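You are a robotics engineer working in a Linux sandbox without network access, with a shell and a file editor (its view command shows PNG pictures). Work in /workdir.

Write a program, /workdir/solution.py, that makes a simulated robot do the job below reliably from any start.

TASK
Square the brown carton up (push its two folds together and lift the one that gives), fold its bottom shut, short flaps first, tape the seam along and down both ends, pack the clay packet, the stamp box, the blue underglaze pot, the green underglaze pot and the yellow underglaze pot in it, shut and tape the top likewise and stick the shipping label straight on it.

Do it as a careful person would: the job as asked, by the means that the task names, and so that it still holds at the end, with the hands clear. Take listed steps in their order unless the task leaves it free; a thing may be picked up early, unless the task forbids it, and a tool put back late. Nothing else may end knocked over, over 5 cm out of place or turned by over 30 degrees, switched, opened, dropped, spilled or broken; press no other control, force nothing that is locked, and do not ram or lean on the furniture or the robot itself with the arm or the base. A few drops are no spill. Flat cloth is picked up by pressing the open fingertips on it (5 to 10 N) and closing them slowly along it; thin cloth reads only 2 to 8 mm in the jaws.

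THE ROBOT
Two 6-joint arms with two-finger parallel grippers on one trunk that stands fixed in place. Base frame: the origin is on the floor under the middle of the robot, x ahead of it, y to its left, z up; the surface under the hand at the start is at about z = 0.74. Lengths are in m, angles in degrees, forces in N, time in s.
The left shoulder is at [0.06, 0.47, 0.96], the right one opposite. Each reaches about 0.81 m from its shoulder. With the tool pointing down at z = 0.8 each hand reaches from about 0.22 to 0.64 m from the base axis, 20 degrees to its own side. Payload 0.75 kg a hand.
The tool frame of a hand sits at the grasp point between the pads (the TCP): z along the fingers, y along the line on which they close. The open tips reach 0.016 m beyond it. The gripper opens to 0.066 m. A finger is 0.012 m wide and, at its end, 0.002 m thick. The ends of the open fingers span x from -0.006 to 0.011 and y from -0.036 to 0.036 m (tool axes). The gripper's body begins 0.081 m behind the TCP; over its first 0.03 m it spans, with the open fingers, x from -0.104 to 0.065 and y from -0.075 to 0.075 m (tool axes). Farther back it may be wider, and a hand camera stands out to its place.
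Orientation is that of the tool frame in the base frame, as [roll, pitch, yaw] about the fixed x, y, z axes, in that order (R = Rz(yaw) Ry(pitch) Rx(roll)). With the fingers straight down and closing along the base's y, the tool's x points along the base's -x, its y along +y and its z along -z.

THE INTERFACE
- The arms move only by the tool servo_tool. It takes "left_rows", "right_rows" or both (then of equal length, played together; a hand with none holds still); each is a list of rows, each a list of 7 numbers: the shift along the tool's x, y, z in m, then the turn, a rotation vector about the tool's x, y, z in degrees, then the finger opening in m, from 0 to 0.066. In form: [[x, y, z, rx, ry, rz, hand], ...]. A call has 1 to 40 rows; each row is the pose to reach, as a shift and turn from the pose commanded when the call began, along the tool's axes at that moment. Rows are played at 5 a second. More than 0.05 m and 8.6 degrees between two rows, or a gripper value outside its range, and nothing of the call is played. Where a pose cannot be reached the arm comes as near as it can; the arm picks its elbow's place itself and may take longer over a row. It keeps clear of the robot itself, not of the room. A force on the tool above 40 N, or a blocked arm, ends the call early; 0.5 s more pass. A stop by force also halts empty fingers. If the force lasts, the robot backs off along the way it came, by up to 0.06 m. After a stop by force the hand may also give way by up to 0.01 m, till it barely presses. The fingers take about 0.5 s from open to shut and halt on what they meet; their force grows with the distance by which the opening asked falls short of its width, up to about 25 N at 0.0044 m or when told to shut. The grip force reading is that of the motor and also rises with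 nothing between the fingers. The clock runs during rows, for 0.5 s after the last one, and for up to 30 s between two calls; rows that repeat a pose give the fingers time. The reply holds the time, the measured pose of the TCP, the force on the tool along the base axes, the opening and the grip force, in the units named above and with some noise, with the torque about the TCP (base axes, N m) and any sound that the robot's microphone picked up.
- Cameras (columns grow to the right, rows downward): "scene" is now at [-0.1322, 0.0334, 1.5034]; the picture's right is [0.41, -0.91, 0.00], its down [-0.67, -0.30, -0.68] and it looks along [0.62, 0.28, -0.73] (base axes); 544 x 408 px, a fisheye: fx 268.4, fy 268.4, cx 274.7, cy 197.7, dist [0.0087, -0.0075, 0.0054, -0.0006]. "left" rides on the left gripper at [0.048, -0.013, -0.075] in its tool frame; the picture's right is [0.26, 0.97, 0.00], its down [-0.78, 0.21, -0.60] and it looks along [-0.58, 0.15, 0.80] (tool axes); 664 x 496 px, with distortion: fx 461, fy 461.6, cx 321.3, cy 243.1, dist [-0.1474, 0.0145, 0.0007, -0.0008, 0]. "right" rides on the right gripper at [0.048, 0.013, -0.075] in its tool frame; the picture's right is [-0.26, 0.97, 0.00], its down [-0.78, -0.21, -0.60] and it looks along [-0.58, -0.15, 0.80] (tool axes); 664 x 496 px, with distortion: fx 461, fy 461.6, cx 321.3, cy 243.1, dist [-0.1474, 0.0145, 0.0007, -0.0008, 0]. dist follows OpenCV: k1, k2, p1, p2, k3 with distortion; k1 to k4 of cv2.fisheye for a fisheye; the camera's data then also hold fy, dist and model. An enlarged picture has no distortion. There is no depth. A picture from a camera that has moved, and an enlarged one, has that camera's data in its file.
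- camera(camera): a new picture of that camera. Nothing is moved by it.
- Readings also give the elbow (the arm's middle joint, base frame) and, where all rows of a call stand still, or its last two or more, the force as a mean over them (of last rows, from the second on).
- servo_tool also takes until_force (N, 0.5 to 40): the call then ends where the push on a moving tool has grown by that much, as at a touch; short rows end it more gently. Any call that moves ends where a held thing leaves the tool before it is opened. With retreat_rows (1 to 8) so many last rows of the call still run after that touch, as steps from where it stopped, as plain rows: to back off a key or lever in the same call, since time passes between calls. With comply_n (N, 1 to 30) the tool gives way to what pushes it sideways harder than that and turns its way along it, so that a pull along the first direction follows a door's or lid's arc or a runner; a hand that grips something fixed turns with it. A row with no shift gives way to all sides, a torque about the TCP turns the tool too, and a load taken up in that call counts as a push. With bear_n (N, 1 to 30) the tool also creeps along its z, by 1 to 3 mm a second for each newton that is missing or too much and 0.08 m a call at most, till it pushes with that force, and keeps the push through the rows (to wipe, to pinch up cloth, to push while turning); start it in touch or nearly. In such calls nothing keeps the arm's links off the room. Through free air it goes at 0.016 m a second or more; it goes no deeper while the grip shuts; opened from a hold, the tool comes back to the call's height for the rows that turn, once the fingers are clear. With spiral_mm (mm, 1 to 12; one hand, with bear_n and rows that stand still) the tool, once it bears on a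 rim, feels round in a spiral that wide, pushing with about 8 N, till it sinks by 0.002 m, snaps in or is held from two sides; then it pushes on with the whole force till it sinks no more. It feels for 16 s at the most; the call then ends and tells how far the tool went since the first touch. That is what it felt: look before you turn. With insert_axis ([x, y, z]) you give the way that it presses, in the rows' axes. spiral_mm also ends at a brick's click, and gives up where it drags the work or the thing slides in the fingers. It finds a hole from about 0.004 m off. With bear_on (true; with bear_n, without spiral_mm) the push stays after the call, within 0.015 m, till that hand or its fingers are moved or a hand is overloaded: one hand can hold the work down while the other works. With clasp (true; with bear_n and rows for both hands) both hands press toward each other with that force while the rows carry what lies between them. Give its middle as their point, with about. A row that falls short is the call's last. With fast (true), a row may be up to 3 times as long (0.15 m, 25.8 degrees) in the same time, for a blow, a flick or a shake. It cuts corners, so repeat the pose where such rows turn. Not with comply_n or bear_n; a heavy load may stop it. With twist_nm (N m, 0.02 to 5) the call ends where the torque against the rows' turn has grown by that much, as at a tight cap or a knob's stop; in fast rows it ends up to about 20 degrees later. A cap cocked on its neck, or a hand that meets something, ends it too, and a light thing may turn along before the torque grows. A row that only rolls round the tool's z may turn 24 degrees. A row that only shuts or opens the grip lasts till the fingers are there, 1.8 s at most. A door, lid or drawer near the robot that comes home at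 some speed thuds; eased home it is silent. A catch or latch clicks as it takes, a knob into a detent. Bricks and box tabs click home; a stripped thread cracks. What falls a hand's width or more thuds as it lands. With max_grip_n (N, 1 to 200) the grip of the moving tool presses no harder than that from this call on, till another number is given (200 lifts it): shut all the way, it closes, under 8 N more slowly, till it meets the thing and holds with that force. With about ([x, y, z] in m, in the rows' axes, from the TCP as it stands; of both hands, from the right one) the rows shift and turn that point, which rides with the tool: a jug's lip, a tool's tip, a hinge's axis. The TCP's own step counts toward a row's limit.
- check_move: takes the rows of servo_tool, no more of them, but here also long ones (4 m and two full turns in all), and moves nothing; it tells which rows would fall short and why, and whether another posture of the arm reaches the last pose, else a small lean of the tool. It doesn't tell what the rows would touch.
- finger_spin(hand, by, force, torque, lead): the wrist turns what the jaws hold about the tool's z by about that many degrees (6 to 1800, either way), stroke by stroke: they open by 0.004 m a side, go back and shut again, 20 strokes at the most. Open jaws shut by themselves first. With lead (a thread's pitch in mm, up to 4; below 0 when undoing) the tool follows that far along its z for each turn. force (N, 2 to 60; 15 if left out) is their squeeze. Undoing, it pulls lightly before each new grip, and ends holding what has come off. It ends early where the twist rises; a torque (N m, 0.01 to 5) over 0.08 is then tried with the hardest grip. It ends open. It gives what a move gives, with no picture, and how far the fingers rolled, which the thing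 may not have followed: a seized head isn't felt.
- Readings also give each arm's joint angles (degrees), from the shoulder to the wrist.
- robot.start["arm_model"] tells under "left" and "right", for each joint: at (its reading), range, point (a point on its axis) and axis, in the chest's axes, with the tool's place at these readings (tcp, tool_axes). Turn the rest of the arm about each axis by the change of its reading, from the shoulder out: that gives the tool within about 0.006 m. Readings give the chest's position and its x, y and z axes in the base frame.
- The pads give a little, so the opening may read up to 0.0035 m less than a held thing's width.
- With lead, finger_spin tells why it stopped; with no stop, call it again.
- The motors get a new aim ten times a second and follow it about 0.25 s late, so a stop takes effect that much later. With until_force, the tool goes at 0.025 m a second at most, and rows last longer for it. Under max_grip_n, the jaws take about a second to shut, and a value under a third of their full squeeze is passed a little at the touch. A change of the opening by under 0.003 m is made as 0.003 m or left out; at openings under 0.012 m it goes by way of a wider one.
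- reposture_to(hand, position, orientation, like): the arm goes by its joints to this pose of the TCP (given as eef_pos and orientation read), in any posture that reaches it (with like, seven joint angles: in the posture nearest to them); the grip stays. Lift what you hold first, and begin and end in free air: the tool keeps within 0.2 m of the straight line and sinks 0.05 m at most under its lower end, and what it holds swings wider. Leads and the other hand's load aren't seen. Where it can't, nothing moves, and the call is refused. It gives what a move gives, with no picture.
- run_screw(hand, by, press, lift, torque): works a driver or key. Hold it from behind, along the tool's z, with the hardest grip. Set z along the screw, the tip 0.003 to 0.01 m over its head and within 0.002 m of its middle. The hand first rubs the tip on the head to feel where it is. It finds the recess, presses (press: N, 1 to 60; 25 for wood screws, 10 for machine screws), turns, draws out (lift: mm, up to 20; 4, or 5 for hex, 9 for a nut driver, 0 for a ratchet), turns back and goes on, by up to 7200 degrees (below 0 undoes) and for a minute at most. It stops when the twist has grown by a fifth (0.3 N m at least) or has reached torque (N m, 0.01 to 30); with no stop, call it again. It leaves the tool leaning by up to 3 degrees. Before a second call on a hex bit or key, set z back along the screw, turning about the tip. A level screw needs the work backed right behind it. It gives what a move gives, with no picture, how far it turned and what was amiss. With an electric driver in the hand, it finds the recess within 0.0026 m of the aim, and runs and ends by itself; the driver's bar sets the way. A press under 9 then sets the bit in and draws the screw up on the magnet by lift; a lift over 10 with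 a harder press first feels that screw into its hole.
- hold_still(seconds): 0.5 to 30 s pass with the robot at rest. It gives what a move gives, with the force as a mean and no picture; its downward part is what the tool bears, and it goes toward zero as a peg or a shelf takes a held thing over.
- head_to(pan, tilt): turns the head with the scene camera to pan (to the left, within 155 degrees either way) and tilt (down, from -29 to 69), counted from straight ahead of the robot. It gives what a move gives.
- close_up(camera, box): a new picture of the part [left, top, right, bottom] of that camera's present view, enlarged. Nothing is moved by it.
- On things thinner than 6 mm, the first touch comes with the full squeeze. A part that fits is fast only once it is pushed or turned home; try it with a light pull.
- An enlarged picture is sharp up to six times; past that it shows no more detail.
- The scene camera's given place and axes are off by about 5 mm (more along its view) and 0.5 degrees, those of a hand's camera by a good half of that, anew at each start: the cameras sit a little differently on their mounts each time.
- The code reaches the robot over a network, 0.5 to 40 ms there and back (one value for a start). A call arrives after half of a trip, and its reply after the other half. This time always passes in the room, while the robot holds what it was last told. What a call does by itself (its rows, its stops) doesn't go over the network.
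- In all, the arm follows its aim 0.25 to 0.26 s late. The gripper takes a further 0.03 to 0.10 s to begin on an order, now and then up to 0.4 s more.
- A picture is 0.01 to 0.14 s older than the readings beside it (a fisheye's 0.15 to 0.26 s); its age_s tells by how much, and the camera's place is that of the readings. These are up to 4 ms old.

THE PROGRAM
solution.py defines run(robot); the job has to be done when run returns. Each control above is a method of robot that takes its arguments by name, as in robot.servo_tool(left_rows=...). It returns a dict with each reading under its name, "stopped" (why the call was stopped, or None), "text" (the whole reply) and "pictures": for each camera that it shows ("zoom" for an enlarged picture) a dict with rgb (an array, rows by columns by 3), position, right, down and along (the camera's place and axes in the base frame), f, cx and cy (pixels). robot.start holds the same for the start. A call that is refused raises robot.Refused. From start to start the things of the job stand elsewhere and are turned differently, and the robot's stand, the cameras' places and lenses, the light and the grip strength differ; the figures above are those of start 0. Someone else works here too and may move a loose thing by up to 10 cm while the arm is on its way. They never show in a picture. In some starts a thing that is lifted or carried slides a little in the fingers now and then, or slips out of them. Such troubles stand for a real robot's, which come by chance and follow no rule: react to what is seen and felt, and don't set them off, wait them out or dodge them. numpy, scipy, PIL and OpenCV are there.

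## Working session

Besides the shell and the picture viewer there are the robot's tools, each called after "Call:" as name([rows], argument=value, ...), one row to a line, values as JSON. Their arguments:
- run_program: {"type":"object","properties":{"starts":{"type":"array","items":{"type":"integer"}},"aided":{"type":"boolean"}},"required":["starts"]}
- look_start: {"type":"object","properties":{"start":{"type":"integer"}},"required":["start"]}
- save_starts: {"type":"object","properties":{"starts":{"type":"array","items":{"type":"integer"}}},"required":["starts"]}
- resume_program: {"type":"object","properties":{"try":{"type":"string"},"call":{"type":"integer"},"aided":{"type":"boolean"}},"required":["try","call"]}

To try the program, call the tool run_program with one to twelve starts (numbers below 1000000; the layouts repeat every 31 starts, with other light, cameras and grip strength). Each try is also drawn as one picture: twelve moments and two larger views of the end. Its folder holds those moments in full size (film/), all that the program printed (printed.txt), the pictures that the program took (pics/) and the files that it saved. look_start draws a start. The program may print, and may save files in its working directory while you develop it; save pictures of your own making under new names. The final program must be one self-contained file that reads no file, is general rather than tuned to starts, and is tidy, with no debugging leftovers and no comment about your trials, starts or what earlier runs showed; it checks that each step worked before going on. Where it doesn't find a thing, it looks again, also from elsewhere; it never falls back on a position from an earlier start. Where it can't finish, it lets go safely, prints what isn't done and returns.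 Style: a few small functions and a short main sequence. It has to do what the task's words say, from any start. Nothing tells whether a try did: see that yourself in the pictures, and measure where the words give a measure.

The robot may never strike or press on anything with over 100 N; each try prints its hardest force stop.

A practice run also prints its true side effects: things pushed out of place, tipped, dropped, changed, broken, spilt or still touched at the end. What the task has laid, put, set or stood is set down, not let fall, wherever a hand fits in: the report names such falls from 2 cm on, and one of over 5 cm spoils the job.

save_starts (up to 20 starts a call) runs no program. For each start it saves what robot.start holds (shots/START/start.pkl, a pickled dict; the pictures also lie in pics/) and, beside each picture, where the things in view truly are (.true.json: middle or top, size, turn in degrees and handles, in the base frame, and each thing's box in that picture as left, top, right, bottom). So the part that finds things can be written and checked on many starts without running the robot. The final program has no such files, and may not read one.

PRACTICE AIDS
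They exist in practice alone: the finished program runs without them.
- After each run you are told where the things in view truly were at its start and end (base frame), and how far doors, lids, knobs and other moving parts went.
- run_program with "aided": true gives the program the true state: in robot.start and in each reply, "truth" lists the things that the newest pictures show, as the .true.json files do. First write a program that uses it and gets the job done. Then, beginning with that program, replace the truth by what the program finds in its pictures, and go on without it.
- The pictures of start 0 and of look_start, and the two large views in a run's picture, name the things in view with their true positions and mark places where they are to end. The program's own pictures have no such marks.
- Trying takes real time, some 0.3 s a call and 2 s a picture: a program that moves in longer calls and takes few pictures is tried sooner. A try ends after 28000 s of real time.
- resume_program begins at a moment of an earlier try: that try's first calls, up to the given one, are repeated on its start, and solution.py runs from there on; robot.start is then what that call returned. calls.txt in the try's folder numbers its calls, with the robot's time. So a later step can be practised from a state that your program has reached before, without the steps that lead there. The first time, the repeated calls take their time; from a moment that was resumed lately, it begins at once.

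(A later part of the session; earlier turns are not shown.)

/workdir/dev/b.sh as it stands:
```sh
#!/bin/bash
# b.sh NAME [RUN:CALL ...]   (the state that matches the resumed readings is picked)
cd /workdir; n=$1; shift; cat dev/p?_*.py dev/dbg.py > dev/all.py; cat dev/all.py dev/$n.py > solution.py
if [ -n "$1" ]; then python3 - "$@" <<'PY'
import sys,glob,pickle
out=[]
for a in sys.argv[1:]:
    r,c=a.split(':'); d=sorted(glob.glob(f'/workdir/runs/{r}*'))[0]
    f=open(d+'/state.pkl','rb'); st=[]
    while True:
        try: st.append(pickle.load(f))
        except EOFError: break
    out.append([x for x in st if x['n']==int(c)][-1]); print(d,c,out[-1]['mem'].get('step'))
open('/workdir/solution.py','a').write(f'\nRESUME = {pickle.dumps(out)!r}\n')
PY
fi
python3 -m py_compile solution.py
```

```bash
cd /workdir && cat dev/p2_flat.py
```

```text
# ---------------------------------------------------------------- the lying carton

def together(steps):
    return {arm: [step[arm] for step in steps] for arm in steps[0]}


def on_flat(flat, spot):
    return level(flat.p + rot(Z, flat.yaw) @ spot, FLAT.points[0, 2])


def slide_flat(bot, flat, goal, spots):
    """Press the fingertips on {arm: spot of the carton} and slide it to goal."""
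    shift, turn, felt = goal.p - flat.p, goal.yaw - flat.yaw, dict.fromkeys(spots, 0.0)

    def way(arm, share, force, rise):
        at, midway = (on_flat(Place(flat.p + (shift + np.clip(shift / 2, -0.008, 0.008)) * k, flat.yaw + turn * k), spots[arm]) for k in (share, 0.5))
        R = rot(Z, turn * (share - 0.5)) @ frame(-Z, x=level(arm.shoulder - midway))
        return arm.touch(at + Z * (rise + felt[arm]), R, 0.04 / len(spots), -Z * force)

    def ways(share, force, rise=0.0):
        return {arm: way(arm, share, force, rise) for arm in spots}

    bot.swing(ways(0, 0, 0.14))
    bot.fly(ways(0, 0, 0.025))
    bot.move(ways(0, 4), 0.05)
    felt.update({arm: np.clip(arm.p[2] - arm.goal.p[2], -0.002, 0.003) for arm in spots})
    log('   felt', mm(felt.values()))
    bot.move(together([ways(share, 8) for share in np.linspace(0, 1, 9)]), 0.07)
    bot.fly(together([ways(1, 0), ways(1, 0, 0.14)]))


def pressing_spots(bench, goal):
    """A spot at each end of the flat carton; where that is too far, its middle for the right hand."""
    def effort(arm, spot):
        points = [on_flat(at, spot) for at in (bench.flat, goal)]
        return max(abs(norm((p - arm.shoulder)[:2]) - 0.38) + (p[0] < bench.near + 0.02) for p in points)

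    spots = {arm: min((vec(-x * arm.sign, y, 0) for x, y in product((0.14, 0.1), (-0.08, 0, 0.08))), key=partial(effort, arm))
             for arm in bench.bot.arms}
    return spots if max(effort(*choice) for choice in spots.items()) < 0.29 else {bench.bot.right: ZERO}


def bring_flat_in(bot, bench):
    """Slide the flat carton to where both hands reach its folds, clear of the feeder and the tape gun."""
    x = max(bench.near + 0.035, np.clip(bench.label.p[0] - 0.225, 0.33, max(0.38, bench.near + 0.07)))
    hub, handle = (bench.gun.p + rot(Z, bench.gun.yaw) @ part for part in (HUB, HANDLE))
    goal = Place(vec(x, max(-0.13, hub[1] + 0.34, handle[1] + 0.29), TABLE), -90)
    for _ in range(5):
        bot.rest(*bot.arms)
        flat = bench.see_flat()
        log(bot.n, 'flat', mm(flat.p - goal.p), round(flat.yaw))
        if abs(flat.p - goal.p)[0] < 0.01 and abs(flat.p - goal.p)[1] < 0.025 and abs(flat.yaw - goal.yaw) < 7:
            return
        slide_flat(bot, flat, goal, pressing_spots(bench, goal))
    raise Failure('the flat carton cannot be slid into place')


class Folds:
    """Both hands on the lying carton: the left one stops the left fold, the right one takes the right fold round."""

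    def __init__(self, bot, tube):
        self.left, self.right, self.u = bot.left, bot.right, heading(tube.yaw)
        self.stop, self.foot = tube.p - self.u * 0.113 + Z * 0.002, tube.p + self.u * LENGTH / 2 + Z * BOARD

    def wall(self, angle, radius=WIDTH):
        return (self.u * cos(angle) + Z * sin(angle)) * radius

    def side_by_side(self, angle, push):
        R = frame(sloped(-self.u, 54), x=-Z)
        return at_tip(self.foot + self.wall(angle) + R @ X * 0.006, R, 0.05, push)

    def astride(self, angle, push):
        """The fold in the jaws, which open as it does."""
        slope, opening = np.interp(angle, (84, 100, 135), (42, 56, 68)), np.interp(angle, (42, 60, 88, 100), (0.03, 0.04, 0.056, OPEN))
        R, steep = frame(sloped(-self.u, slope), x=np.cross(self.u, Z)), max(angle, slope)
        depth = opening * cos(slope) / sin(steep) - BOARD / np.tan(np.radians(steep / 2))
        tip = self.foot + self.wall(angle) - self.wall(steep, depth) + self.wall(steep - 90, BOARD)
        return at_tip(tip, R, opening, push, across=-opening / 2 * np.sign(R[2, 1]))

    def ways(self, hold, angle, force=0, down=0, out=0, up=0):
        along = unit(self.u * LENGTH + self.wall(angle))
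        R = frame(sloped(self.u, np.interp(angle, (11, 43, 85), (65, 58, 43))), x=np.cross(self.u, Z))
        ways = {self.left: at_tip(self.stop, R, 0, self.u * force - Z * min(3, max(down, force / 6))), self.right: hold(angle, -along * force - Z * down)}
        return {arm: way._replace(p=way.p - self.u * out * arm.sign + Z * up) for arm, way in ways.items()}

    def felt(self, direction):
        """Take over from the hands where the flat carton's folds are in that direction."""
        missed = [direction * ((arm.p - way.p) @ direction) for arm, way in self.ways(self.side_by_side, 2).items()]
        self.stop, self.foot = self.stop + missed[0], self.foot + missed[1]


def lift_fold(bot, folds):
    """Push the folds together, with the fingertips on the table, and lift the right one."""
    ways = partial(folds.ways, folds.side_by_side)
    bot.swing(ways(2, out=0.03, up=0.12))
    bot.fly(ways(2, out=0.025, up=0.025), 0.1)
    bot.gets_through(ways(2, 0, 1.5, out=0.025), 0.03)
    log('   touch', *bot.arms)
    folds.felt(Z)
    bot.move(together([ways(2, out=0.025, up=0.001), ways(2, out=0.004, up=0.001), ways(2, 7, 1)]), 0.04)
    log('   slid', *bot.arms)
    folds.felt(folds.u)
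    bot.move(ways(2, 18, 2), 0.04)
    bot.move(together([ways(*pose) for pose in ((7, 18), (13, 16), (25, 11), (45, 7), (62, 5), (82, 4))]), 0.05)
    bot.call('hold_still', seconds=2)
    bot.fly(together([ways(60, out=0.04, up=0.01), ways(60, out=0.07, up=0.13)]), 0.1)


def push_past_square(bot, folds, tube):
    """The right hand goes on till the carton is seen to lean over; only then may the left one leave it."""
    for _ in range(4):
        bot.move(folds.ways(folds.astride, 96, 4, 7), 0.05)
        seen = find_tube(bot.zoom(tube.p + folds.u * 0.02, 0.26), tube._replace(angle=94), vec(0.005, 0.008, 2, 5))
        log('   over', seen and (mm(seen.p - tube.p), ii(seen[1:]))); bot.angles()
        if not seen or seen.angle > 91:
            return
        folds.foot = folds.foot - folds.u * 0.0026 * min(97 - seen.angle, 12)
    raise Blocked('the carton does not fold over')


def overfold(bot, tube):
    """Take the lifted fold and press the carton over as far as it goes, so that it springs back to square."""
    (left, right), folds, start = bot.arms, Folds(bot, tube), tube.angle
    ways = partial(folds.ways, folds.astride)

    def wide(pose):
        return {left: pose[left], right: pose[right]._replace(grip=OPEN)}

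    bot.swing(wide(ways(start, out=0.04, up=0.13)))
    bot.fly(wide(ways(start, out=0.035, up=0.02)), 0.1)
    bot.move(together([{left: ways(start, out=0.015)[left], right: wide(ways(start))[right]}] + [ways(start, force) for force in (0, 1, 2, 3)]), 0.04)
    bot.move(together([ways(angle, 4, 2 * (angle > 84)) for angle in (*np.linspace(start, 60, 4), 70, 80, 88)]), 0.05)
    push_past_square(bot, folds, tube)
    bot.move({left: ways(96, out=0.05)[left], right: folds.astride(99, -folds.u * 2 - Z * 9)}, 0.08)
    onward = [folds.astride(angle, -folds.u * 2 - Z * down) for angle, down in ((101, 8), (110, 5), (122, 3), (135, 3))]
    bot.move({left: ways(96, out=0.15, up=0.1)[left], right: onward}, 0.08)
    bot.move({right: Way(push=-Z * 14)})
    bot.call('hold_still', seconds=5)
    bot.move({right: [folds.astride(angle, -Z * down) for angle, down in ((133, 3), (120, 2), (108, 2), (98, 1))]
              + [wide(ways(98, out=0.02 + gap, up=gap))[right] for gap in (0.015, 0.08)]}, 0.07)


def open_carton(bot, bench):
    """Lift the fold, and fold the carton over till it stays square by itself."""
    for _ in range(8):
        if not bench.tube or bench.tube.angle < 18:
            bring_flat_in(bot, bench)
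            bench.tube = Tube(bench.flat.p - heading(bench.flat.yaw) * (WIDTH / 2 + 0.01), bench.flat.yaw, 33)
            lift_fold(bot, Folds(bot, bench.tube))
            bench.see_tube(vec(0.003, 0.008, 2, 1.5))
        else:
            overfold(bot, bench.tube)
            bench.tube = bench.tube._replace(p=bench.tube.p + heading(bench.tube.yaw) * 0.01, angle=91)
            if bench.see_tube(vec(0.005, 0.008, 2, 3)).angle > 82:
                return
    raise Failure('the carton does not open')


def stand_up(bot, bench):
    """Pinch the upper bottom flap, draw the carton nearer and tip it over its far end, so that it stands bottom up."""
    right, tube, depth = bot.right, bench.tube, WIDTH + 0.005
    ahead, across = heading(tube.yaw + 90), heading(tube.yaw)

    def way(edge, tilt, slope, grip=0, out=ZERO):
        hinge = edge - sloped(ahead, tilt) * 0.187 + sloped(ahead, tilt - 90) * depth
        return Way(hinge - sloped(ahead, slope) * 0.05 + out, frame(sloped(ahead, slope), x=across), grip)

    start = tube.p + ahead * 0.131 + across * WIDTH * cos(tube.angle)
    end = start - ahead * (start[0] + depth / 2 - bench.station(0).top[0] - 0.01)
    before = way(start, 0, 25, OPEN, -sloped(ahead, 25) * 0.06 - Z * 0.035)
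    bot.swing({right: before._replace(p=before.p + Z * 0.1)})
    bot.fly({right: before}, 0.1)
    closing = [(OPEN, 0.018), (0.04, 0.01), (0.02, 0)] + [(0, 0)] * 4
    bot.move({right: [way(start, 0, 25, grip, -Z * down) for grip, down in closing]}, 0.05)
    clear_of_plate = start - ahead * max(0, start[0] - PLATE[0, 0] - 0.26)
    bot.move({right: [way(start, 15, 40), way(clear_of_plate, 28, 52), way(end, 30, 53)]})
    bot.angles()
    bot.move({right: [way(end, tilt, slope, 0, -Z * down) for tilt, slope, down in
                      ((37, 55, 0.007), (45, 57, 0.009), (60, 59, 0.009), (75, 60, 0.006), (90, 60, 0))]})
    bot.move({right: [Way(grip=0.04), Way()]})
    bot.fly({right: right.touch(right.goal.p - right.goal.R @ Z * 0.07, right.goal.R)})
    bench.box = box_at(level(end + ahead * depth / 2, BOTTOM_UP), tube.yaw + 180)
```

```bash
cd /workdir && cat dev/p0_base.py && wc -l dev/p*.py
```

```text
"""Set a flat carton up, tape its bottom, pack it, tape its top and stick the label on.

The steps are listed in STEPS, at the end of the file. Things are found by fitting their outlines to the pictures,
and the arms are led by a model of their soft joints. Lengths are in m, angles in degrees and forces in N.
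"""
from collections import namedtuple
from contextlib import suppress
from functools import partial
from itertools import chain, product

import cv2
import numpy as np
from scipy.optimize import least_squares
from scipy.spatial.transform import Rotation

TABLE = 0.74
X, Y, Z = np.eye(3)
ZERO = np.zeros(3)


class Failure(Exception):
    """A step did not work."""


class Blocked(Failure):
    """An arm has met something."""


class Unseen(Failure):
    """A thing is not to be found in the pictures."""


class Astray(Failure):
    """The tape gun has left its way."""


class Dropped(Failure):
    """What a hand carried has slipped out of it."""


# ---------------------------------------------------------------- geometry

def vec(*values):
    return np.array(values, float)


def norm(v):
    return float(np.linalg.norm(v))


def unit(v):
    return np.asarray(v, float) / norm(v)


def cos(degrees):
    return np.cos(np.radians(degrees))


def sin(degrees):
    return np.sin(np.radians(degrees))


def wrap(degrees, period=360):
    return (degrees + period / 2) % period - period / 2


def heading(degrees):
    return X * cos(degrees) + Y * sin(degrees)


def azimuth(v):
    return float(np.degrees(np.arctan2(v[1], v[0])))


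def level(p, z=0.0):
    return vec(p[0], p[1], z)


def turned(rotvec):
    return Rotation.from_rotvec(rotvec, degrees=True).as_matrix()


def rot(axis, degrees):
    return turned(unit(axis) * degrees)


def rotvec(R):
    return Rotation.from_matrix(R).as_rotvec(degrees=True)


def frame(z, y=None, x=None):
    """Tool axes with the fingers along z, and y or x as near as can be to the one given."""
    z = unit(z)
    y = unit(np.cross(z, x) if y is None else y - np.dot(y, z) * z)
    return np.column_stack([np.cross(y, z), y, z])


def sloped(direction, degrees):
    """A level direction, tipped down."""
    return direction * cos(degrees) - Z * sin(degrees)


DOWN = frame(-Z, Y)


# ---------------------------------------------------------------- arms

UPPER_ARM, FOREARM, HAND, BEND = 0.3058, 0.3, 0.1997, 11.27
TIP, OPEN, REACH = 0.016, 0.066, 0.58
JOINT_RANGE = np.array([[-172, 172], [-100, 68], [5, 175], [-172, 172], [-102, 124], [-172, 172]])
STIFFNESS = vec(75, 230, 160, 100, 170, 12)
FRICTION = vec(0.25, 0.5, 0.38, 0.14, 0.12, 0.38)
SAG = vec(0, 0.4, 0.1, 0, 0, 0)

# A waypoint: place, axes, opening, and the force that the hand is to exert. None keeps what was.
Way = namedtuple('Way', 'p R grip push', defaults=(None,) * 4)


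class Arm:
    """The readings, the aim and the kinematics of one arm."""

    def __init__(self, side, reply):
        self.side, self.sign = side, 1 if side == 'left' else -1
        self.shoulder = vec(0.06, 0.47 * self.sign, 0.96)
        self.errors = np.zeros(12)  # of the joints' readings, of the camera's place and of its axes
        self.hold(0, ZERO, ZERO)
        self.read(reply)
        self.aim_here(min(self.width, OPEN))

    def read(self, reply):
        key = self.side + '_'
        if key + 'eef_pos' in reply:
            self.as_read = (np.array(reply[key + 'eef_pos']), Rotation.from_euler('xyz', reply[key + 'orientation'], degrees=True).as_matrix())
            self.force = np.array(reply[key + 'contact_force'])
            self.width = reply[key + 'width']
            self.q = np.array(reply[key + 'joint angles'])[[0, 1, 3, 4, 5, 6]]
            self.p, self.R = self.amended(*self.as_read, self.q, self.errors)

    def amended(self, p, R, q, errors):
        """The true place and axes of something on the hand that is read at p, R."""
        (p0, R0), (p1, R1) = self.chain(q)[:2], self.chain(q + errors[:6])[:2]
        return p1 + R1 @ R0.T @ (p - p0), R1 @ R0.T @ R

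    def camera(self, picture, q, errors):
        """The hand's picture with its camera where it truly is."""
        tool = self.chain(q)[1]
        p, turn = self.amended(picture['position'] + tool @ errors[6:9], turned(tool @ errors[9:]), q, errors)
        return repositioned(picture, p, turn)

    def hold(self, weight, middle, lever):
        """The weight in the hand, its middle and the point that pushes (tool axes)."""
        self.weight, self.middle, self.lever = weight, middle, lever

    def aim_here(self, grip):
        self.goal = Way(self.p, self.R, grip, ZERO)
        self.command = self.as_read
        self.goal_q, self.slack = self.q + self.errors[:6], np.zeros(6)

    def chain(self, q):
        """The tool's place and axes, the joints' axes and a point on each."""
        base = rot(Z, -self.sign * q[0])
        elbow = self.shoulder + base @ rot(Y, q[1] + BEND) @ Z * UPPER_ARM
        fore = base @ rot(Y, q[1] + q[2])
        wrist = elbow + fore @ Z * FOREARM
        roll = fore @ rot(Z, -self.sign * q[3])
        R = roll @ rot(Y, q[4]) @ rot(Z, -self.sign * q[5])
        axes = [-self.sign * Z, base @ Y, base @ Y, -self.sign * fore @ Z, roll @ Y, -self.sign * R @ Z]
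        return wrist + R @ Z * HAND, R, np.array(axes), np.array([self.shoulder] * 2 + [elbow] + [wrist] * 3)

    def solve(self, p, R, near=None):
        """Joint angles for a pose (those nearest to near, else with the wrist bent down), or None."""
        w = p - R @ Z * HAND - self.shoulder
        d = norm(w)
        if not 0.1 < d < UPPER_ARM + FOREARM - 0.003:
            return None
        lean = np.degrees(np.arctan2(norm(w[:2]), w[2]))
        upper = lean - np.degrees(np.arccos((UPPER_ARM ** 2 + d * d - FOREARM ** 2) / (2 * UPPER_ARM * d))) - BEND
        fore = lean + np.degrees(np.arccos((FOREARM ** 2 + d * d - UPPER_ARM ** 2) / (2 * FOREARM * d)))
        M = (rot(Z, azimuth(w)) @ rot(Y, fore)).T @ R
        found = []
        for s in (1, -1):
            q = vec(-self.sign * azimuth(w), upper, fore - upper, -self.sign * azimuth(s * M[:, 2]),
                    s * np.degrees(np.arccos(np.clip(M[2, 2], -1, 1))), -self.sign * azimuth(s * M[2] * (-1, 1, 1)))
            if np.all((q - self.errors[:6] > JOINT_RANGE[:, 0]) & (q - self.errors[:6] < JOINT_RANGE[:, 1])):
                found.append(q)
        return min(found, key=lambda q: q[4] < 0 if near is None else norm(q - near), default=None)

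    def compensate(self, way):
        """The pose to command so that the soft joints come to rest at way and exert its push."""
        q = self.solve(way.p, way.R, self.goal_q)
        if q is None:
            return self.amended(way.p, way.R, self.goal_q, -self.errors)
        self.slack = np.clip(self.slack + (q - self.goal_q) * 4, -FRICTION, FRICTION)
        self.goal_q = q
        _, _, axes, points = self.chain(q)
        torque = sum(np.sum(axes * np.cross(way.p + way.R @ at - points, force), axis=1)
                     for at, force in ((self.lever, way.push), (self.middle, Z * self.weight)))
        return self.chain(q - self.errors[:6] + self.slack - SAG + np.degrees(torque / STIFFNESS))[:2]

    def trim(self, gain=0.8):
        """Take what the free arm misses its goal by as an offset of the command."""
        p, R = self.command
        self.command = (p + gain * (self.p - self.goal.p), turned(gain * rotvec(self.R @ self.goal.R.T)) @ R)

    def tip(self):
        return self.p + self.R @ Z * TIP

    def reaches(self, way):
        """Whether the arm gets there at ease, with its wrist bent down."""
        if not 0.2 < norm(way.p - way.R @ Z * HAND - self.shoulder) < 0.594:
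            return False
        q = self.solve(way.p, way.R)
        return q is not None and q[1] < 66.5 and 15 < q[4] < 118 and abs(q[5]) < 150

    def touch(self, point, R, grip=None, push=None):
        """The waypoint with the fingertips at point; the hand leans from R as far as its reach needs."""
        axis = np.cross(R @ Z, point - self.shoulder)
        for lean in range(45):
            leant = rot(axis, lean) @ R
            wrist = point - leant @ Z * (HAND + TIP) - self.shoulder
            if norm(wrist) < REACH + min(0, 0.15 * (wrist[2] + 0.03)):
                break
        return Way(point - leant @ Z * TIP, leant, grip, push)


def between(a, b, t):
    return Way(a.p + (b.p - a.p) * t, turned(rotvec(b.R @ a.R.T) * t) @ a.R, b.grip, a.push + (b.push - a.push) * t)


def at_tip(point, R, grip=None, push=None, across=0.0):
    """The waypoint that puts the fingertips (or the point across from their middle) at point."""
    return Way(point - R @ vec(0, across, TIP), R, grip, push)


class Robot:
    """Both arms and the cameras."""

    def __init__(self, api):
        self.api = api
        self.left, self.right = Arm('left', api.start), Arm('right', api.start)
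        self.arms = (self.left, self.right)
        self.scene, self.correction, self.heard = None, None, []

    def call(self, name, **arguments):
        reply = getattr(self.api, name)(**arguments)
        for arm in self.arms:
            arm.read(reply)
        self.heard += [sound for line in reply['text'].splitlines() if line.startswith('heard:') for sound in line[6:].replace(',', ' ').split()]
        return reply

    def gets_through(self, paths, speed=0.08, turn=30, **options):
        """Play {arm: waypoints} together, waypoint by waypoint. False if the arms were stopped."""
        paths = {arm: [path] if isinstance(path, Way) else list(path) for arm, path in paths.items()}
        steps, last = [], {arm: arm.goal for arm in paths}
        for i in range(max(map(len, paths.values()))):
            ends = {arm: Way(*(old if new is None else new for new, old in zip(path[min(i, len(path) - 1)], last[arm])))
                    for arm, path in paths.items()}
            seconds = max(max(norm(ends[a].p - last[a].p) / speed, norm(rotvec(ends[a].R @ last[a].R.T)) / turn,
                              norm(ends[a].push - last[a].push) / 15) for a in paths)
            count = max(1, int(np.ceil(seconds * 5 - 1e-6)))
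            steps += [{a: between(last[a], ends[a], (k + 1) / count) for a in paths} for k in range(count)]
            last = ends
        while steps:
            part, steps = steps[:32], steps[32:]
            stopped = self.play(part, options)
            if stopped and 'held thing' not in stopped:
                return False
            if stopped and any(arm.weight and arm.side in stopped for arm in paths):
                raise Dropped('a thing slipped out of the hand')
            if stopped:
                misses = [sum(norm(step[arm].p - arm.p) + norm(step[arm].R - arm.R) / 10 for arm in paths) for step in part]
                steps = part[np.argmin(misses) + 1:] + steps
        return True

    def play(self, steps, options):
        tracks = {arm: [(*arm.compensate(step[arm]), step[arm].grip) for step in steps] for arm in steps[0]}
        gap = max(max(norm(t[0][0] - a.command[0]) / 0.045, norm(rotvec(t[0][1] @ a.command[1].T)) / 8)
                  for a, t in tracks.items())
        rows = {}
        for arm, track in tracks.items():
            p0, R0 = arm.command
            first = [(*between(Way(p0, R0, 0, ZERO), Way(*track[0][:2], 0, ZERO), k / np.ceil(gap))[:2], track[0][2])
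                     for k in range(1, int(np.ceil(gap)))]
            rows[arm.side + '_rows'] = [[*map(float, R0.T @ (p - p0)), *map(float, rotvec(R0.T @ R)), float(grip)]
                                        for p, R, grip in first + track]
        reply = self.call('servo_tool', **rows, **options)
        if 'the measured one' in (reply['stopped'] or ''):
            for arm in self.arms:
                arm.command = arm.as_read
        for arm, track in tracks.items():
            arm.goal, arm.command = steps[-1][arm], track[-1][:2]
            if reply['stopped']:
                arm.aim_here(arm.goal.grip)
            elif abs(arm.q[3] - arm.goal_q[3]) > 120:
                arm.goal_q = arm.q + arm.errors[:6]
        return reply['stopped']

    def move(self, paths, speed=0.08, turn=30, **options):
        if not self.gets_through(paths, speed, turn, **options):
            raise Blocked('an arm met something on its way')

    def fly(self, paths, speed=0.17, turn=36):
        """A move through free air."""
        self.move(paths, speed, turn)
        for arm in paths:
            arm.trim()

    def flip_wrist(self, arm, q):
        """Rows can stall where the wrist is straight, so the robot goes to the angles q by its own joints."""
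        readings = q - arm.errors[:6]
        p, R = arm.chain(readings)[:2]
        with suppress(self.api.Refused):
            reply = self.call('reposture_to', hand=arm.side, position=p.tolist(), orientation=Rotation.from_matrix(R).as_euler('xyz', degrees=True).tolist(), like=np.insert(readings, 2, 0).tolist())
            arm.aim_here(arm.goal.grip)
            if reply['stopped']:
                raise Blocked('an arm met something on its way')
            arm.command = (p, R)

    def swing(self, goals, speed=0.17, near=None):
        """Go to {arm: waypoint} by the joints."""
        goals = {arm: arm.touch(way.p + way.R @ Z * TIP, *way[1:]) if arm.solve(way.p, way.R) is None else way for arm, way in goals.items()}
        ends = {arm: arm.solve(way.p, way.R, near) for arm, way in goals.items()}
        if any(q is None for q in ends.values()):
            raise Failure('a pose is out of reach')
        for arm, q in ends.items():
            if q[4] * arm.goal_q[4] < 0:
                self.flip_wrist(arm, q)
        poses = {arm: [arm.chain(arm.goal_q + (q - arm.goal_q) * t)[:2] for t in np.linspace(0, 1, 201)]
                 for arm, q in ends.items()}
        pace = np.max([[max(norm(b[0] - a[0]) / speed, norm(rotvec(b[1] @ a[1].T)) / 36) for a, b in zip(ps, ps[1:])]
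                       for ps in poses.values()], axis=0).cumsum()
        marks = np.searchsorted(pace, np.linspace(0, pace[-1], int(pace[-1] * 5.5) + 2)[1:] - 1e-9) + 1
        self.fly({arm: [Way(*ps[k], goals[arm].grip, goals[arm].push) for k in marks] for arm, ps in poses.items()},
                 speed * 1.1, 39)

    def look(self, pan=-8, tilt=52):
        """Turn the head, and check its camera on the base plate."""
        self.call('head_to', pan=pan, tilt=tilt)
        picture = self.call('camera', camera='scene')['pictures']['scene']
        self.correction = calibration(picture)
        self.scene = corrected(picture, *self.correction)

    def picture(self, arm):
        picture = self.call('camera', camera=arm.side)['pictures'][arm.side]
        return arm.camera(balanced(picture, self.correction[2]), arm.q, arm.errors)

    def zoom(self, point, radius):
        """An enlarged picture from the head's camera of what lies within radius of point."""
        u, v = project(self.scene, point)[0]
        half = radius / norm(point - self.scene['position']) * self.scene['f']
        height, width = self.scene['rgb'].shape[:2]
        box = [max(0, u - half), max(0, v - half), min(width - 1, u + half), min(height - 1, v + half)]
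        return corrected(self.call('close_up', camera='scene', box=[int(b) for b in box])['pictures']['zoom'], *self.correction)

    def rest(self, *arms):
        """Take these arms up and out of the way."""
        goals = {arm: Way(vec(0.3, 0.47 * arm.sign, 1.08), DOWN, OPEN, ZERO) for arm in arms}
        if all(norm(arm.goal.p - way.p) < 0.001 for arm, way in goals.items()):
            return
        low = [arm for arm in arms if arm.goal.p[2] < 1.0]
        if low:
            self.fly({arm: arm.touch(level(arm.tip(), min(1.02, arm.p[2] + 0.12)), arm.goal.R, None, ZERO) for arm in low})
        self.swing(goals)

    def back_off(self, *arms):
        """Set down what these hands hold, open them, draw them back the way they point and take them away."""
        for arm in arms:
            if arm.weight:
                arm.hold(0, ZERO, ZERO)
                self.gets_through({arm: Way(level(arm.p, TABLE + 0.03), arm.R, None, ZERO)}, 0.04, until_force=14)
        self.gets_through({arm: [Way(arm.p, arm.R, min(OPEN, arm.width + 0.025), ZERO)] * 4 + [arm.touch(arm.tip() - arm.R @ Z * 0.06 + Z * 0.02, arm.R)]
                           for arm in arms}, 0.06, max_grip_n=200)
        self.rest(*arms)

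    def find(self, name, finder, point, radius, free=()):
        """What finder makes of a picture round point; failing that, with the free arms away and the head turned."""
        for attempt in range(3):
            if attempt:
                if free:
                    self.rest(*free)
                self.look(-8 + 12 * (-1) ** attempt, 52 + 2 * attempt)
            found = finder(self.zoom(point, radius + 0.05 * attempt))
            if found:
                return found
        raise Unseen(f'the {name} is not to be seen')


# ---------------------------------------------------------------- cameras

def lens(picture):
    matrix = np.array([[picture['f'], 0, picture['cx']], [0, picture.get('fy', picture['f']), picture['cy']], [0, 0, 1]])
    axes = np.array([picture['right'], picture['down'], picture['along']], float)
    return matrix, np.array(picture.get('dist', np.zeros(5)), float), axes


def repositioned(picture, position, turn):
    return dict(picture, position=position, **{axis: turn @ picture[axis] for axis in ('right', 'down', 'along')})


def project(picture, points):
    matrix, dist, axes = lens(picture)
    q = (np.reshape(points, (-1, 3)) - picture['position']) @ axes.T
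    flat = q[:, :2] / np.maximum(q[:, 2:], 1e-3)
    if picture.get('model') == 'fisheye':
        return cv2.fisheye.distortPoints(flat[:, None], matrix, dist)[:, 0]
    r2 = np.minimum(np.sum(flat ** 2, axis=1, keepdims=True), 2)
    return flat * (1 + dist[0] * r2 + dist[1] * r2 ** 2) * matrix.diagonal()[:2] + matrix[:2, 2]


def rays(picture, pixels):
    matrix, dist, axes = lens(picture)
    undistort = cv2.fisheye.undistortPoints if picture.get('model') == 'fisheye' else cv2.undistortPoints
    flat = undistort(np.array(pixels, float).reshape(-1, 1, 2), matrix, dist)[:, 0]
    return flat @ axes[:2] + axes[2]


def on_level(picture, pixels, z):
    d = rays(picture, pixels)
    return picture['position'] + d * ((z - picture['position'][2]) / d[:, 2:])
   419 dev/p0_base.py
   583 dev/p1_sight.py
    60 dev/p1_true.py
   184 dev/p2_flat.py
   128 dev/p2_moves.py
   205 dev/p3_flaps.py
   282 dev/p4_tape.py
   244 dev/p5_items.py
   101 dev/p6_label.py
    42 dev/p7_main.py
  2248 total
```

```bash
cd /workdir && grep -n "touch\|slid\|STOP\|stop\|over " runs/150_start86/log.txt | head -40; grep -h "   touch" runs/150_start*/log.txt | head -20; cat dev/p7_main.py; cat dev/f.sh
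```

```text
26:   touch L p348,114,759 e-1,0,2 r0,0,0 f-10,13,18 w0 q43,34,110,46,29,2 | R p365,-328,760 e2,1,2 r0,0,0 f-7,-4,16 w50 q5,28,130,62,40,-143 |
27:   slid L p348,83,759 e-2,-6,0 r0,0,0 f-5,8,4 w0 q46,36,104,41,29,9 | R p364,-303,760 e2,2,0 r0,0,0 f-3,-5,4 w50 q10,28,130,65,38,-141 |
29:   ! 133 persist>open_carton>overfold>gets_through stopped in row 10 (left hand): the force on the tool passed its limit at 40 N (the readings are from after the stop); the commanded pose is now the measured one
33:   ! 140 persist>open_carton>overfold>gets_through stopped in row 9 (left hand): the force on the tool passed its limit at 40 N (the readings are from after the stop); the commanded pose is now the measured one
37:   ! 147 persist>open_carton>overfold>gets_through stopped in row 8 (left hand): the force on the tool passed its limit at 42 N (the readings are from after the stop); the commanded pose is now the measured one
   touch L p392,116,756 e0,-1,0 r0,0,0 f-2,2,4 w0 q38,38,101,41,32,5 | R p385,-325,759 e3,1,1 r0,-1,0 f-4,-4,9 w50 q5,29,126,64,40,-142 |
   touch L p407,95,757 e-1,-1,1 r0,0,0 f-3,3,4 w0 q39,42,92,35,38,2 | R p356,-343,760 e1,1,2 r0,0,0 f-5,-2,9 w50 q2,25,136,74,37,-149 |
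   touch L p372,103,756 e0,-1,-1 r0,0,0 f-2,3,3 w0 q45,36,104,38,24,10 | R p382,-339,759 e-1,1,1 r0,0,0 f-4,-4,11 w50 q2,29,126,60,44,-138 |
   touch L p365,106,756 e0,0,0 r0,0,0 f-4,6,7 w0 q43,36,105,40,29,8 | R p385,-337,759 e0,0,1 r0,0,0 f-4,-3,10 w50 q3,29,125,59,41,-138 |
   touch L p346,105,756 e-1,-1,-1 r0,0,0 f-4,4,5 w0 q44,34,108,43,22,6 | R p349,-338,759 e-1,1,1 r0,0,0 f-5,-4,9 w50 q4,27,133,65,38,-148 |
   touch L p381,95,756 e0,0,-1 r0,0,0 f-2,1,1 w0 q41,38,100,40,32,12 | R p394,-346,759 e-1,3,1 r0,0,1 f-6,0,8 w49 q1,31,123,57,46,-142 |
   touch L p382,91,758 e-1,1,2 r0,0,0 f-6,8,10 w0 q41,38,98,39,33,16 | R p378,-352,760 e1,2,2 r0,0,0 f-6,-2,10 w49 q0,29,128,61,43,-146 |
   touch L p390,96,759 e1,-1,2 r0,0,0 f-4,6,9 w0 q40,39,98,40,32,8 | R p387,-347,759 e2,0,1 r0,-1,0 f-5,-2,13 w50 q0,29,127,63,43,-146 |
   touch L p345,105,755 e-2,0,-1 r0,1,0 f-2,3,5 w0 q45,34,109,45,22,6 | R p357,-339,759 e0,1,1 r0,0,0 f-6,-3,10 w50 q4,28,131,64,39,-148 |
   touch L p354,99,758 e-1,0,1 r0,0,0 f-5,8,12 w0 q46,35,106,37,27,11 | R p366,-344,757 e0,1,-1 r0,0,0 f-2,-1,3 w50 q0,28,129,68,42,-147 |
   touch L p367,104,758 e0,-1,2 r0,0,0 f-6,8,12 w0 q44,36,104,39,26,10 | R p388,-339,758 e0,0,0 r0,0,0 f-4,-2,6 w50 q3,30,124,56,45,-141 |
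   touch L p348,114,759 e-1,0,2 r0,0,0 f-10,13,18 w0 q43,34,110,46,29,2 | R p365,-328,760 e2,1,2 r0,0,0 f-7,-4,16 w50 q5,28,130,62,40,-143 |


# ---------------------------------------------------------------- the job

STEPS = (('check the arms by their cameras', true_up),
         ('make room on the table', clear_the_table),
         ('square the carton up', open_carton),
         ('stand it bottom up', stand_up),
         ('spread the long bottom flaps', spread_bottom),
         ('fold the short bottom flaps', shut_short_flaps),
         ('shut and tape the bottom', seal),
         ('turn the carton over', turn_over),
         ('bend the top flaps out', flare),
         ('pack the goods', pack_all),
         ('raise the top flaps', bring_back),
         ('fold the short top flaps', shut_short_flaps),
         ('shut and tape the top', seal),
         ('stick the label on', stick_label))


def persist(bot, bench, step):
    """Do a step. Where an arm meets something or a thing is lost from sight, back off, look and begin anew."""
    for _ in range(2):
        with suppress(Blocked, Unseen):
            return step(bot, bench)
        log('BLOCKED', bot.n)
        bot.back_off(*bot.arms)
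        bench.see_carton()
    return step(bot, bench)


def run(robot):
    bot, to_do = Robot(robot), list(STEPS)
    try:
        bench = Bench(bot)
        for _, step in STEPS:
            persist(bot, bench, step)
            del to_do[0]
    except Exception as trouble:
        print(f'Stopped: {trouble}. Not done: {"; ".join(name for name, _ in to_do)}.')
        with suppress(Failure, robot.Refused):
            bot.back_off(*bot.arms)
#!/bin/bash
# f.sh LAST|- [FIRST|-] [RUN:CALL ...] : build the full sequence; LAST '=' runs only the resumed step
cd /workdir; l=$1; f=$2; shift; shift; dev/b.sh full "$@"; printf "\nFIRST='%s'; LAST='%s'\n" "${f/-/}" "${l/-/}" >> solution.py
```

```bash
cd /workdir && sed -n 15,45p runs/150_start86/log.txt | cut -c1-330; sed -n 120,135p runs/150_start86/calls.txt | cut -c1-200; cat dev/p2_moves.py
```

```text
   seen yellow pot ('-22,16,0', 0, np.float64(0.85), 0.046)
   seen yellow pot ('0,0,0', 0, np.float64(0.8), 0.046)
   grip 0.0392
   down L p394,539,776 e-1,-1,0 r0,0,0 f1,1,2 w39 q-12,22,123,1,39,-16 |
   seen stamp box ('13,-1,0', -1, np.float64(0.61), 0.032)
   grip 0.0489
   down L p375,450,769 e0,0,0 r0,0,0 f1,-1,2 w49 q3,20,128,1,35,-1 |
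## open 108
111 flat 120,-49,0 -73
   felt 3,3
119 flat -1,6,0 -88
   touch L p348,114,759 e-1,0,2 r0,0,0 f-10,13,18 w0 q43,34,110,46,29,2 | R p365,-328,760 e2,1,2 r0,0,0 f-7,-4,16 w50 q5,28,130,62,40,-143 |
   slid L p348,83,759 e-2,-6,0 r0,0,0 f-5,8,4 w0 q46,36,104,41,29,9 | R p364,-303,760 e2,2,0 r0,0,0 f-3,-5,4 w50 q10,28,130,65,38,-141 |
130 tube 348,-24,740 -87,38 err -7,-1 0,5
   ! 133 persist>open_carton>overfold>gets_through stopped in row 10 (left hand): the force on the tool passed its limit at 40 N (the readings are from after the stop); the commanded pose is now the measured one
133 L p348,106,760 e0,0,0 r0,0,0 f2,-2,-1 w0 q42,34,112,64,27,-14 | R p359,-239,838 e0,0,0 r0,0,0 f1,0,-1 w30 q16,19,129,71,48,-45 |
BLOCKED 133
137 tube 349,-22,740 -87,39 err -7,0 0,5
   ! 140 persist>open_carton>overfold>gets_through stopped in row 9 (left hand): the force on the tool passed its limit at 40 N (the readings are from after the stop); the commanded pose is now the measured one
140 L p346,111,760 e0,0,0 r0,0,0 f2,-3,0 w0 q42,33,114,66,26,-17 | R p358,-235,840 e0,0,0 r0,0,0 f1,0,0 w30 q16,19,128,70,48,-44 |
BLOCKED 140
144 tube 349,-16,740 -87,38 err -7,-1 0,4
   ! 147 persist>open_carton>overfold>gets_through stopped in row 8 (left hand): the force on the tool passed its limit at 42 N (the readings are from after the stop); the commanded pose is now the measured one
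147 L p343,118,759 e0,0,0 r0,0,0 f3,-4,2 w0 q41,33,115,68,26,-20 | R p359,-228,838 e0,0,0 r0,0,0 f0,0,-1 w30 q18,19,128,71,48,-44 |
FAILURE an arm met something on its way [('main', 2392), ('persist', 2235), ('open_carton', 1216), ('overfold', 1195), ('move', 300)]
120 242.1 s servo_tool
121 243.6 s servo_tool
122 245.2 s servo_tool
123 247.1 s servo_tool
124 248.5 s servo_tool
125 254.0 s servo_tool
126 256.6 s hold_still
127 259.5 s servo_tool
128 260.9 s servo_tool
129 264.7 s servo_tool
130 264.8 s close_up
131 269.2 s servo_tool
132 270.9 s servo_tool
133 273.4 s servo_tool
134 276.1 s servo_tool
135 277.7 s servo_tool


# ---------------------------------------------------------------- moving the upright carton

# The clasp: its turn from the seam, and how far the fingertips are from the carton's middle and below its top.
SLANT, CLASP_REACH, CLASP_DEPTH = 34.7, 0.107, 0.066


def along_short_flaps(bot, box, angle, radius, opening, lift=0):
    """Each hand along a short flap that leans outward by angle, the flap between its jaws."""
    ways = {}
    for arm in bot.arms:
        along = Z * cos(angle) + np.cross(Z, box.s) * arm.sign * sin(angle)
        R = frame(-along, x=-box.s)
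        ways[arm] = arm.touch(box.top - Z * 0.004 + box.t * arm.sign * LENGTH / 2 + along * radius + R @ Z * TIP, R, opening, Z * lift)
    return ways


def only(arms, ways):
    return {arm: ways[arm] for arm in arms}


def pinch_short_flaps(bot, arms, box, angle):
    bot.swing(only(arms, along_short_flaps(bot, box, angle, 0.14, OPEN)))
    bot.fly(only(arms, along_short_flaps(bot, box, angle, 0.055, OPEN)), 0.1)
    bot.move({arm: [Way(grip=grip) for grip in (0.045, 0.03, 0.02, 0.012, 0, 0, 0)] for arm in arms})


def bend_short_flaps(bot, box, start, end):
    bot.move(together([along_short_flaps(bot, box, angle, 0.055, 0) for angle in np.linspace(start, end, 6)]), 0.06)


def carry(bot, box, goal, angle, lift=0.5):
    """Move the carton, and shear it, by its pinched short flaps."""
    turns = [wrap(azimuth(b) - azimuth(a)) for a, b in zip(box[1:3], goal[1:3])]
    path = [Box(box.top + (goal.top - box.top) * k + Z * 0.003, rot(Z, turns[0] * k) @ box.t, rot(Z, turns[1] * k) @ box.s) for k in np.linspace(0, 1, 7)]
    bot.move(together([along_short_flaps(bot, at, angle, 0.055, 0, lift) for at in path] + [along_short_flaps(bot, goal, angle, 0.055, 0)]), 0.06)


def let_go_of_short_flaps(bot, arms, box, angle):
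    bot.move(only(arms, together([along_short_flaps(bot, box, angle, radius, opening)
                                  for radius, opening in ((0.055, 0.02), (0.055, 0.04), (0.055, 0.06), (0.14, 0.06))])), 0.1)


def skew(box):
    """By how much the short walls are turned from square."""
    return wrap(azimuth(box.s) - azimuth(box.t) + 90)


def near_to(box, goal, slack=1):
    return max(norm(box.top - goal.top) / 0.02, abs(wrap(azimuth(box.t) - azimuth(goal.t))) / 4, abs(skew(box)) / 6.5) < slack


def bring_to(bot, bench, goal, long, short=0):
    """Stand the open carton at goal."""
    for _ in range(4):
        if near_to(bench.see_box(long, short), goal):
            return
        pinch_short_flaps(bot, bot.arms, bench.box, -short)
        carry(bot, bench.box, goal, -short, 0.5 if bench.goods else 2)
        let_go_of_short_flaps(bot, bot.arms, goal, -short)
        bench.box = goal._replace(flaps=bench.box.flaps)
    raise Failure('the carton cannot be moved into place')


def clasp(bot, centre, direction, roll, force=0, gap=0.0, tilt=6):
    """The open jaws astride two opposite corners; at roll 0 the cameras are up, at -180 down."""
    ways, facing = {}, heading(min(direction, 105))
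    if roll > 0:  # low hands slope, to clear the table
        tilt = max(tilt, np.interp(centre[2] - TABLE, (0.07, 0.115), (32, 6)))
    for arm in bot.arms:
        out, back = heading(direction) * arm.sign, facing * arm.sign
        R = rot(np.cross(back, Z), tilt) @ rot(facing, roll) @ frame(-back, x=Z)
        ways[arm] = at_tip(centre + out * CLASP_REACH + back * gap, R, OPEN, -out * force, across=-0.01)
    return ways


def clasp_centre(box):
    return level(box.top, max(box.top[2] - CLASP_DEPTH, TABLE + 0.07))


def take_by_corners(bot, bench, force):
    for aside in (0, 4, -4, 7):
        box = bench.see_box(bench.box.flaps[::2], 90)
        centre, direction = clasp_centre(box), azimuth(box.t) - SLANT + aside
        bot.swing(clasp(bot, centre + Z * 0.09, direction, 12, 0, 0.075))
        bot.fly(clasp(bot, centre + Z * 0.035, direction, 12, 0, 0.045))
        bot.move(together([clasp(bot, centre, direction, 12, 0, 0.015), clasp(bot, centre, direction, 12, force)]), 0.04)
        log('   clasp', round(norm(bot.left.tip() - bot.right.tip()) - 2 * CLASP_REACH, 3), *bot.arms); bot.angles()
        if norm(bot.left.tip() - bot.right.tip()) < 2 * CLASP_REACH + 0.018:
            return centre, direction
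        unclasp(bot, centre, direction, 12)
    raise Failure('the carton cannot be clasped')


def unclasp(bot, centre, direction, roll):
    away = ((0, 0, 6), (0.005, 0.02, 6), (0.035, 0.05, 8), (0.12, 0.075, 30))
    bot.fly(together([clasp(bot, centre + Z * up, direction, roll, 0, gap, tilt) for up, gap, tilt in away]), 0.1)


def slide_to(bot, bench, goal):
    """Put the half-shut carton back by its corners if it has strayed from goal."""
    for _ in range(3):
        if near_to(bench.box, goal, 2):
            return
        start, first = take_by_corners(bot, bench, 3)
        end, last = clasp_centre(goal), azimuth(goal.t) - SLANT
        poses = zip(np.linspace(start, end, 5), np.linspace(first, last, 5))
        bot.move(together([clasp(bot, *pose, 12, 3) for pose in poses]), 0.05)
        unclasp(bot, end, last, 12)
        bench.box = goal._replace(flaps=bench.box.flaps)
        bench.see_box(bench.box.flaps[::2], 92)
    raise Failure('the carton cannot be slid into place')


def turn_over(bot, bench):
    """Clasp the carton by two corners, lift it, roll it over and set it on its bottom."""
    centre, direction = take_by_corners(bot, bench, 8)
    air = vec(max(0.35, bench.near + 0.04), -0.04, 0.99)
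    end = level(air, TABLE + CLASP_DEPTH + 0.008)
    poses = ((centre, direction, 12), (centre + Z * 0.04, direction, 12),
             (air, 100, 12), (air, 100, -78), (air, 100, -168), (end + Z * 0.03, 100, -168))
    bot.move(together([clasp(bot, *pose, 15) for pose in poses]))
    log('   turned', *bot.arms); bot.angles()
    bot.move(clasp(bot, end, 100, -168, 15), 0.04)
    log('   set', *bot.arms); bot.angles()
    unclasp(bot, end, 100, -168)
    bench.box = box_at(level(air, TOP_UP), 70)
```

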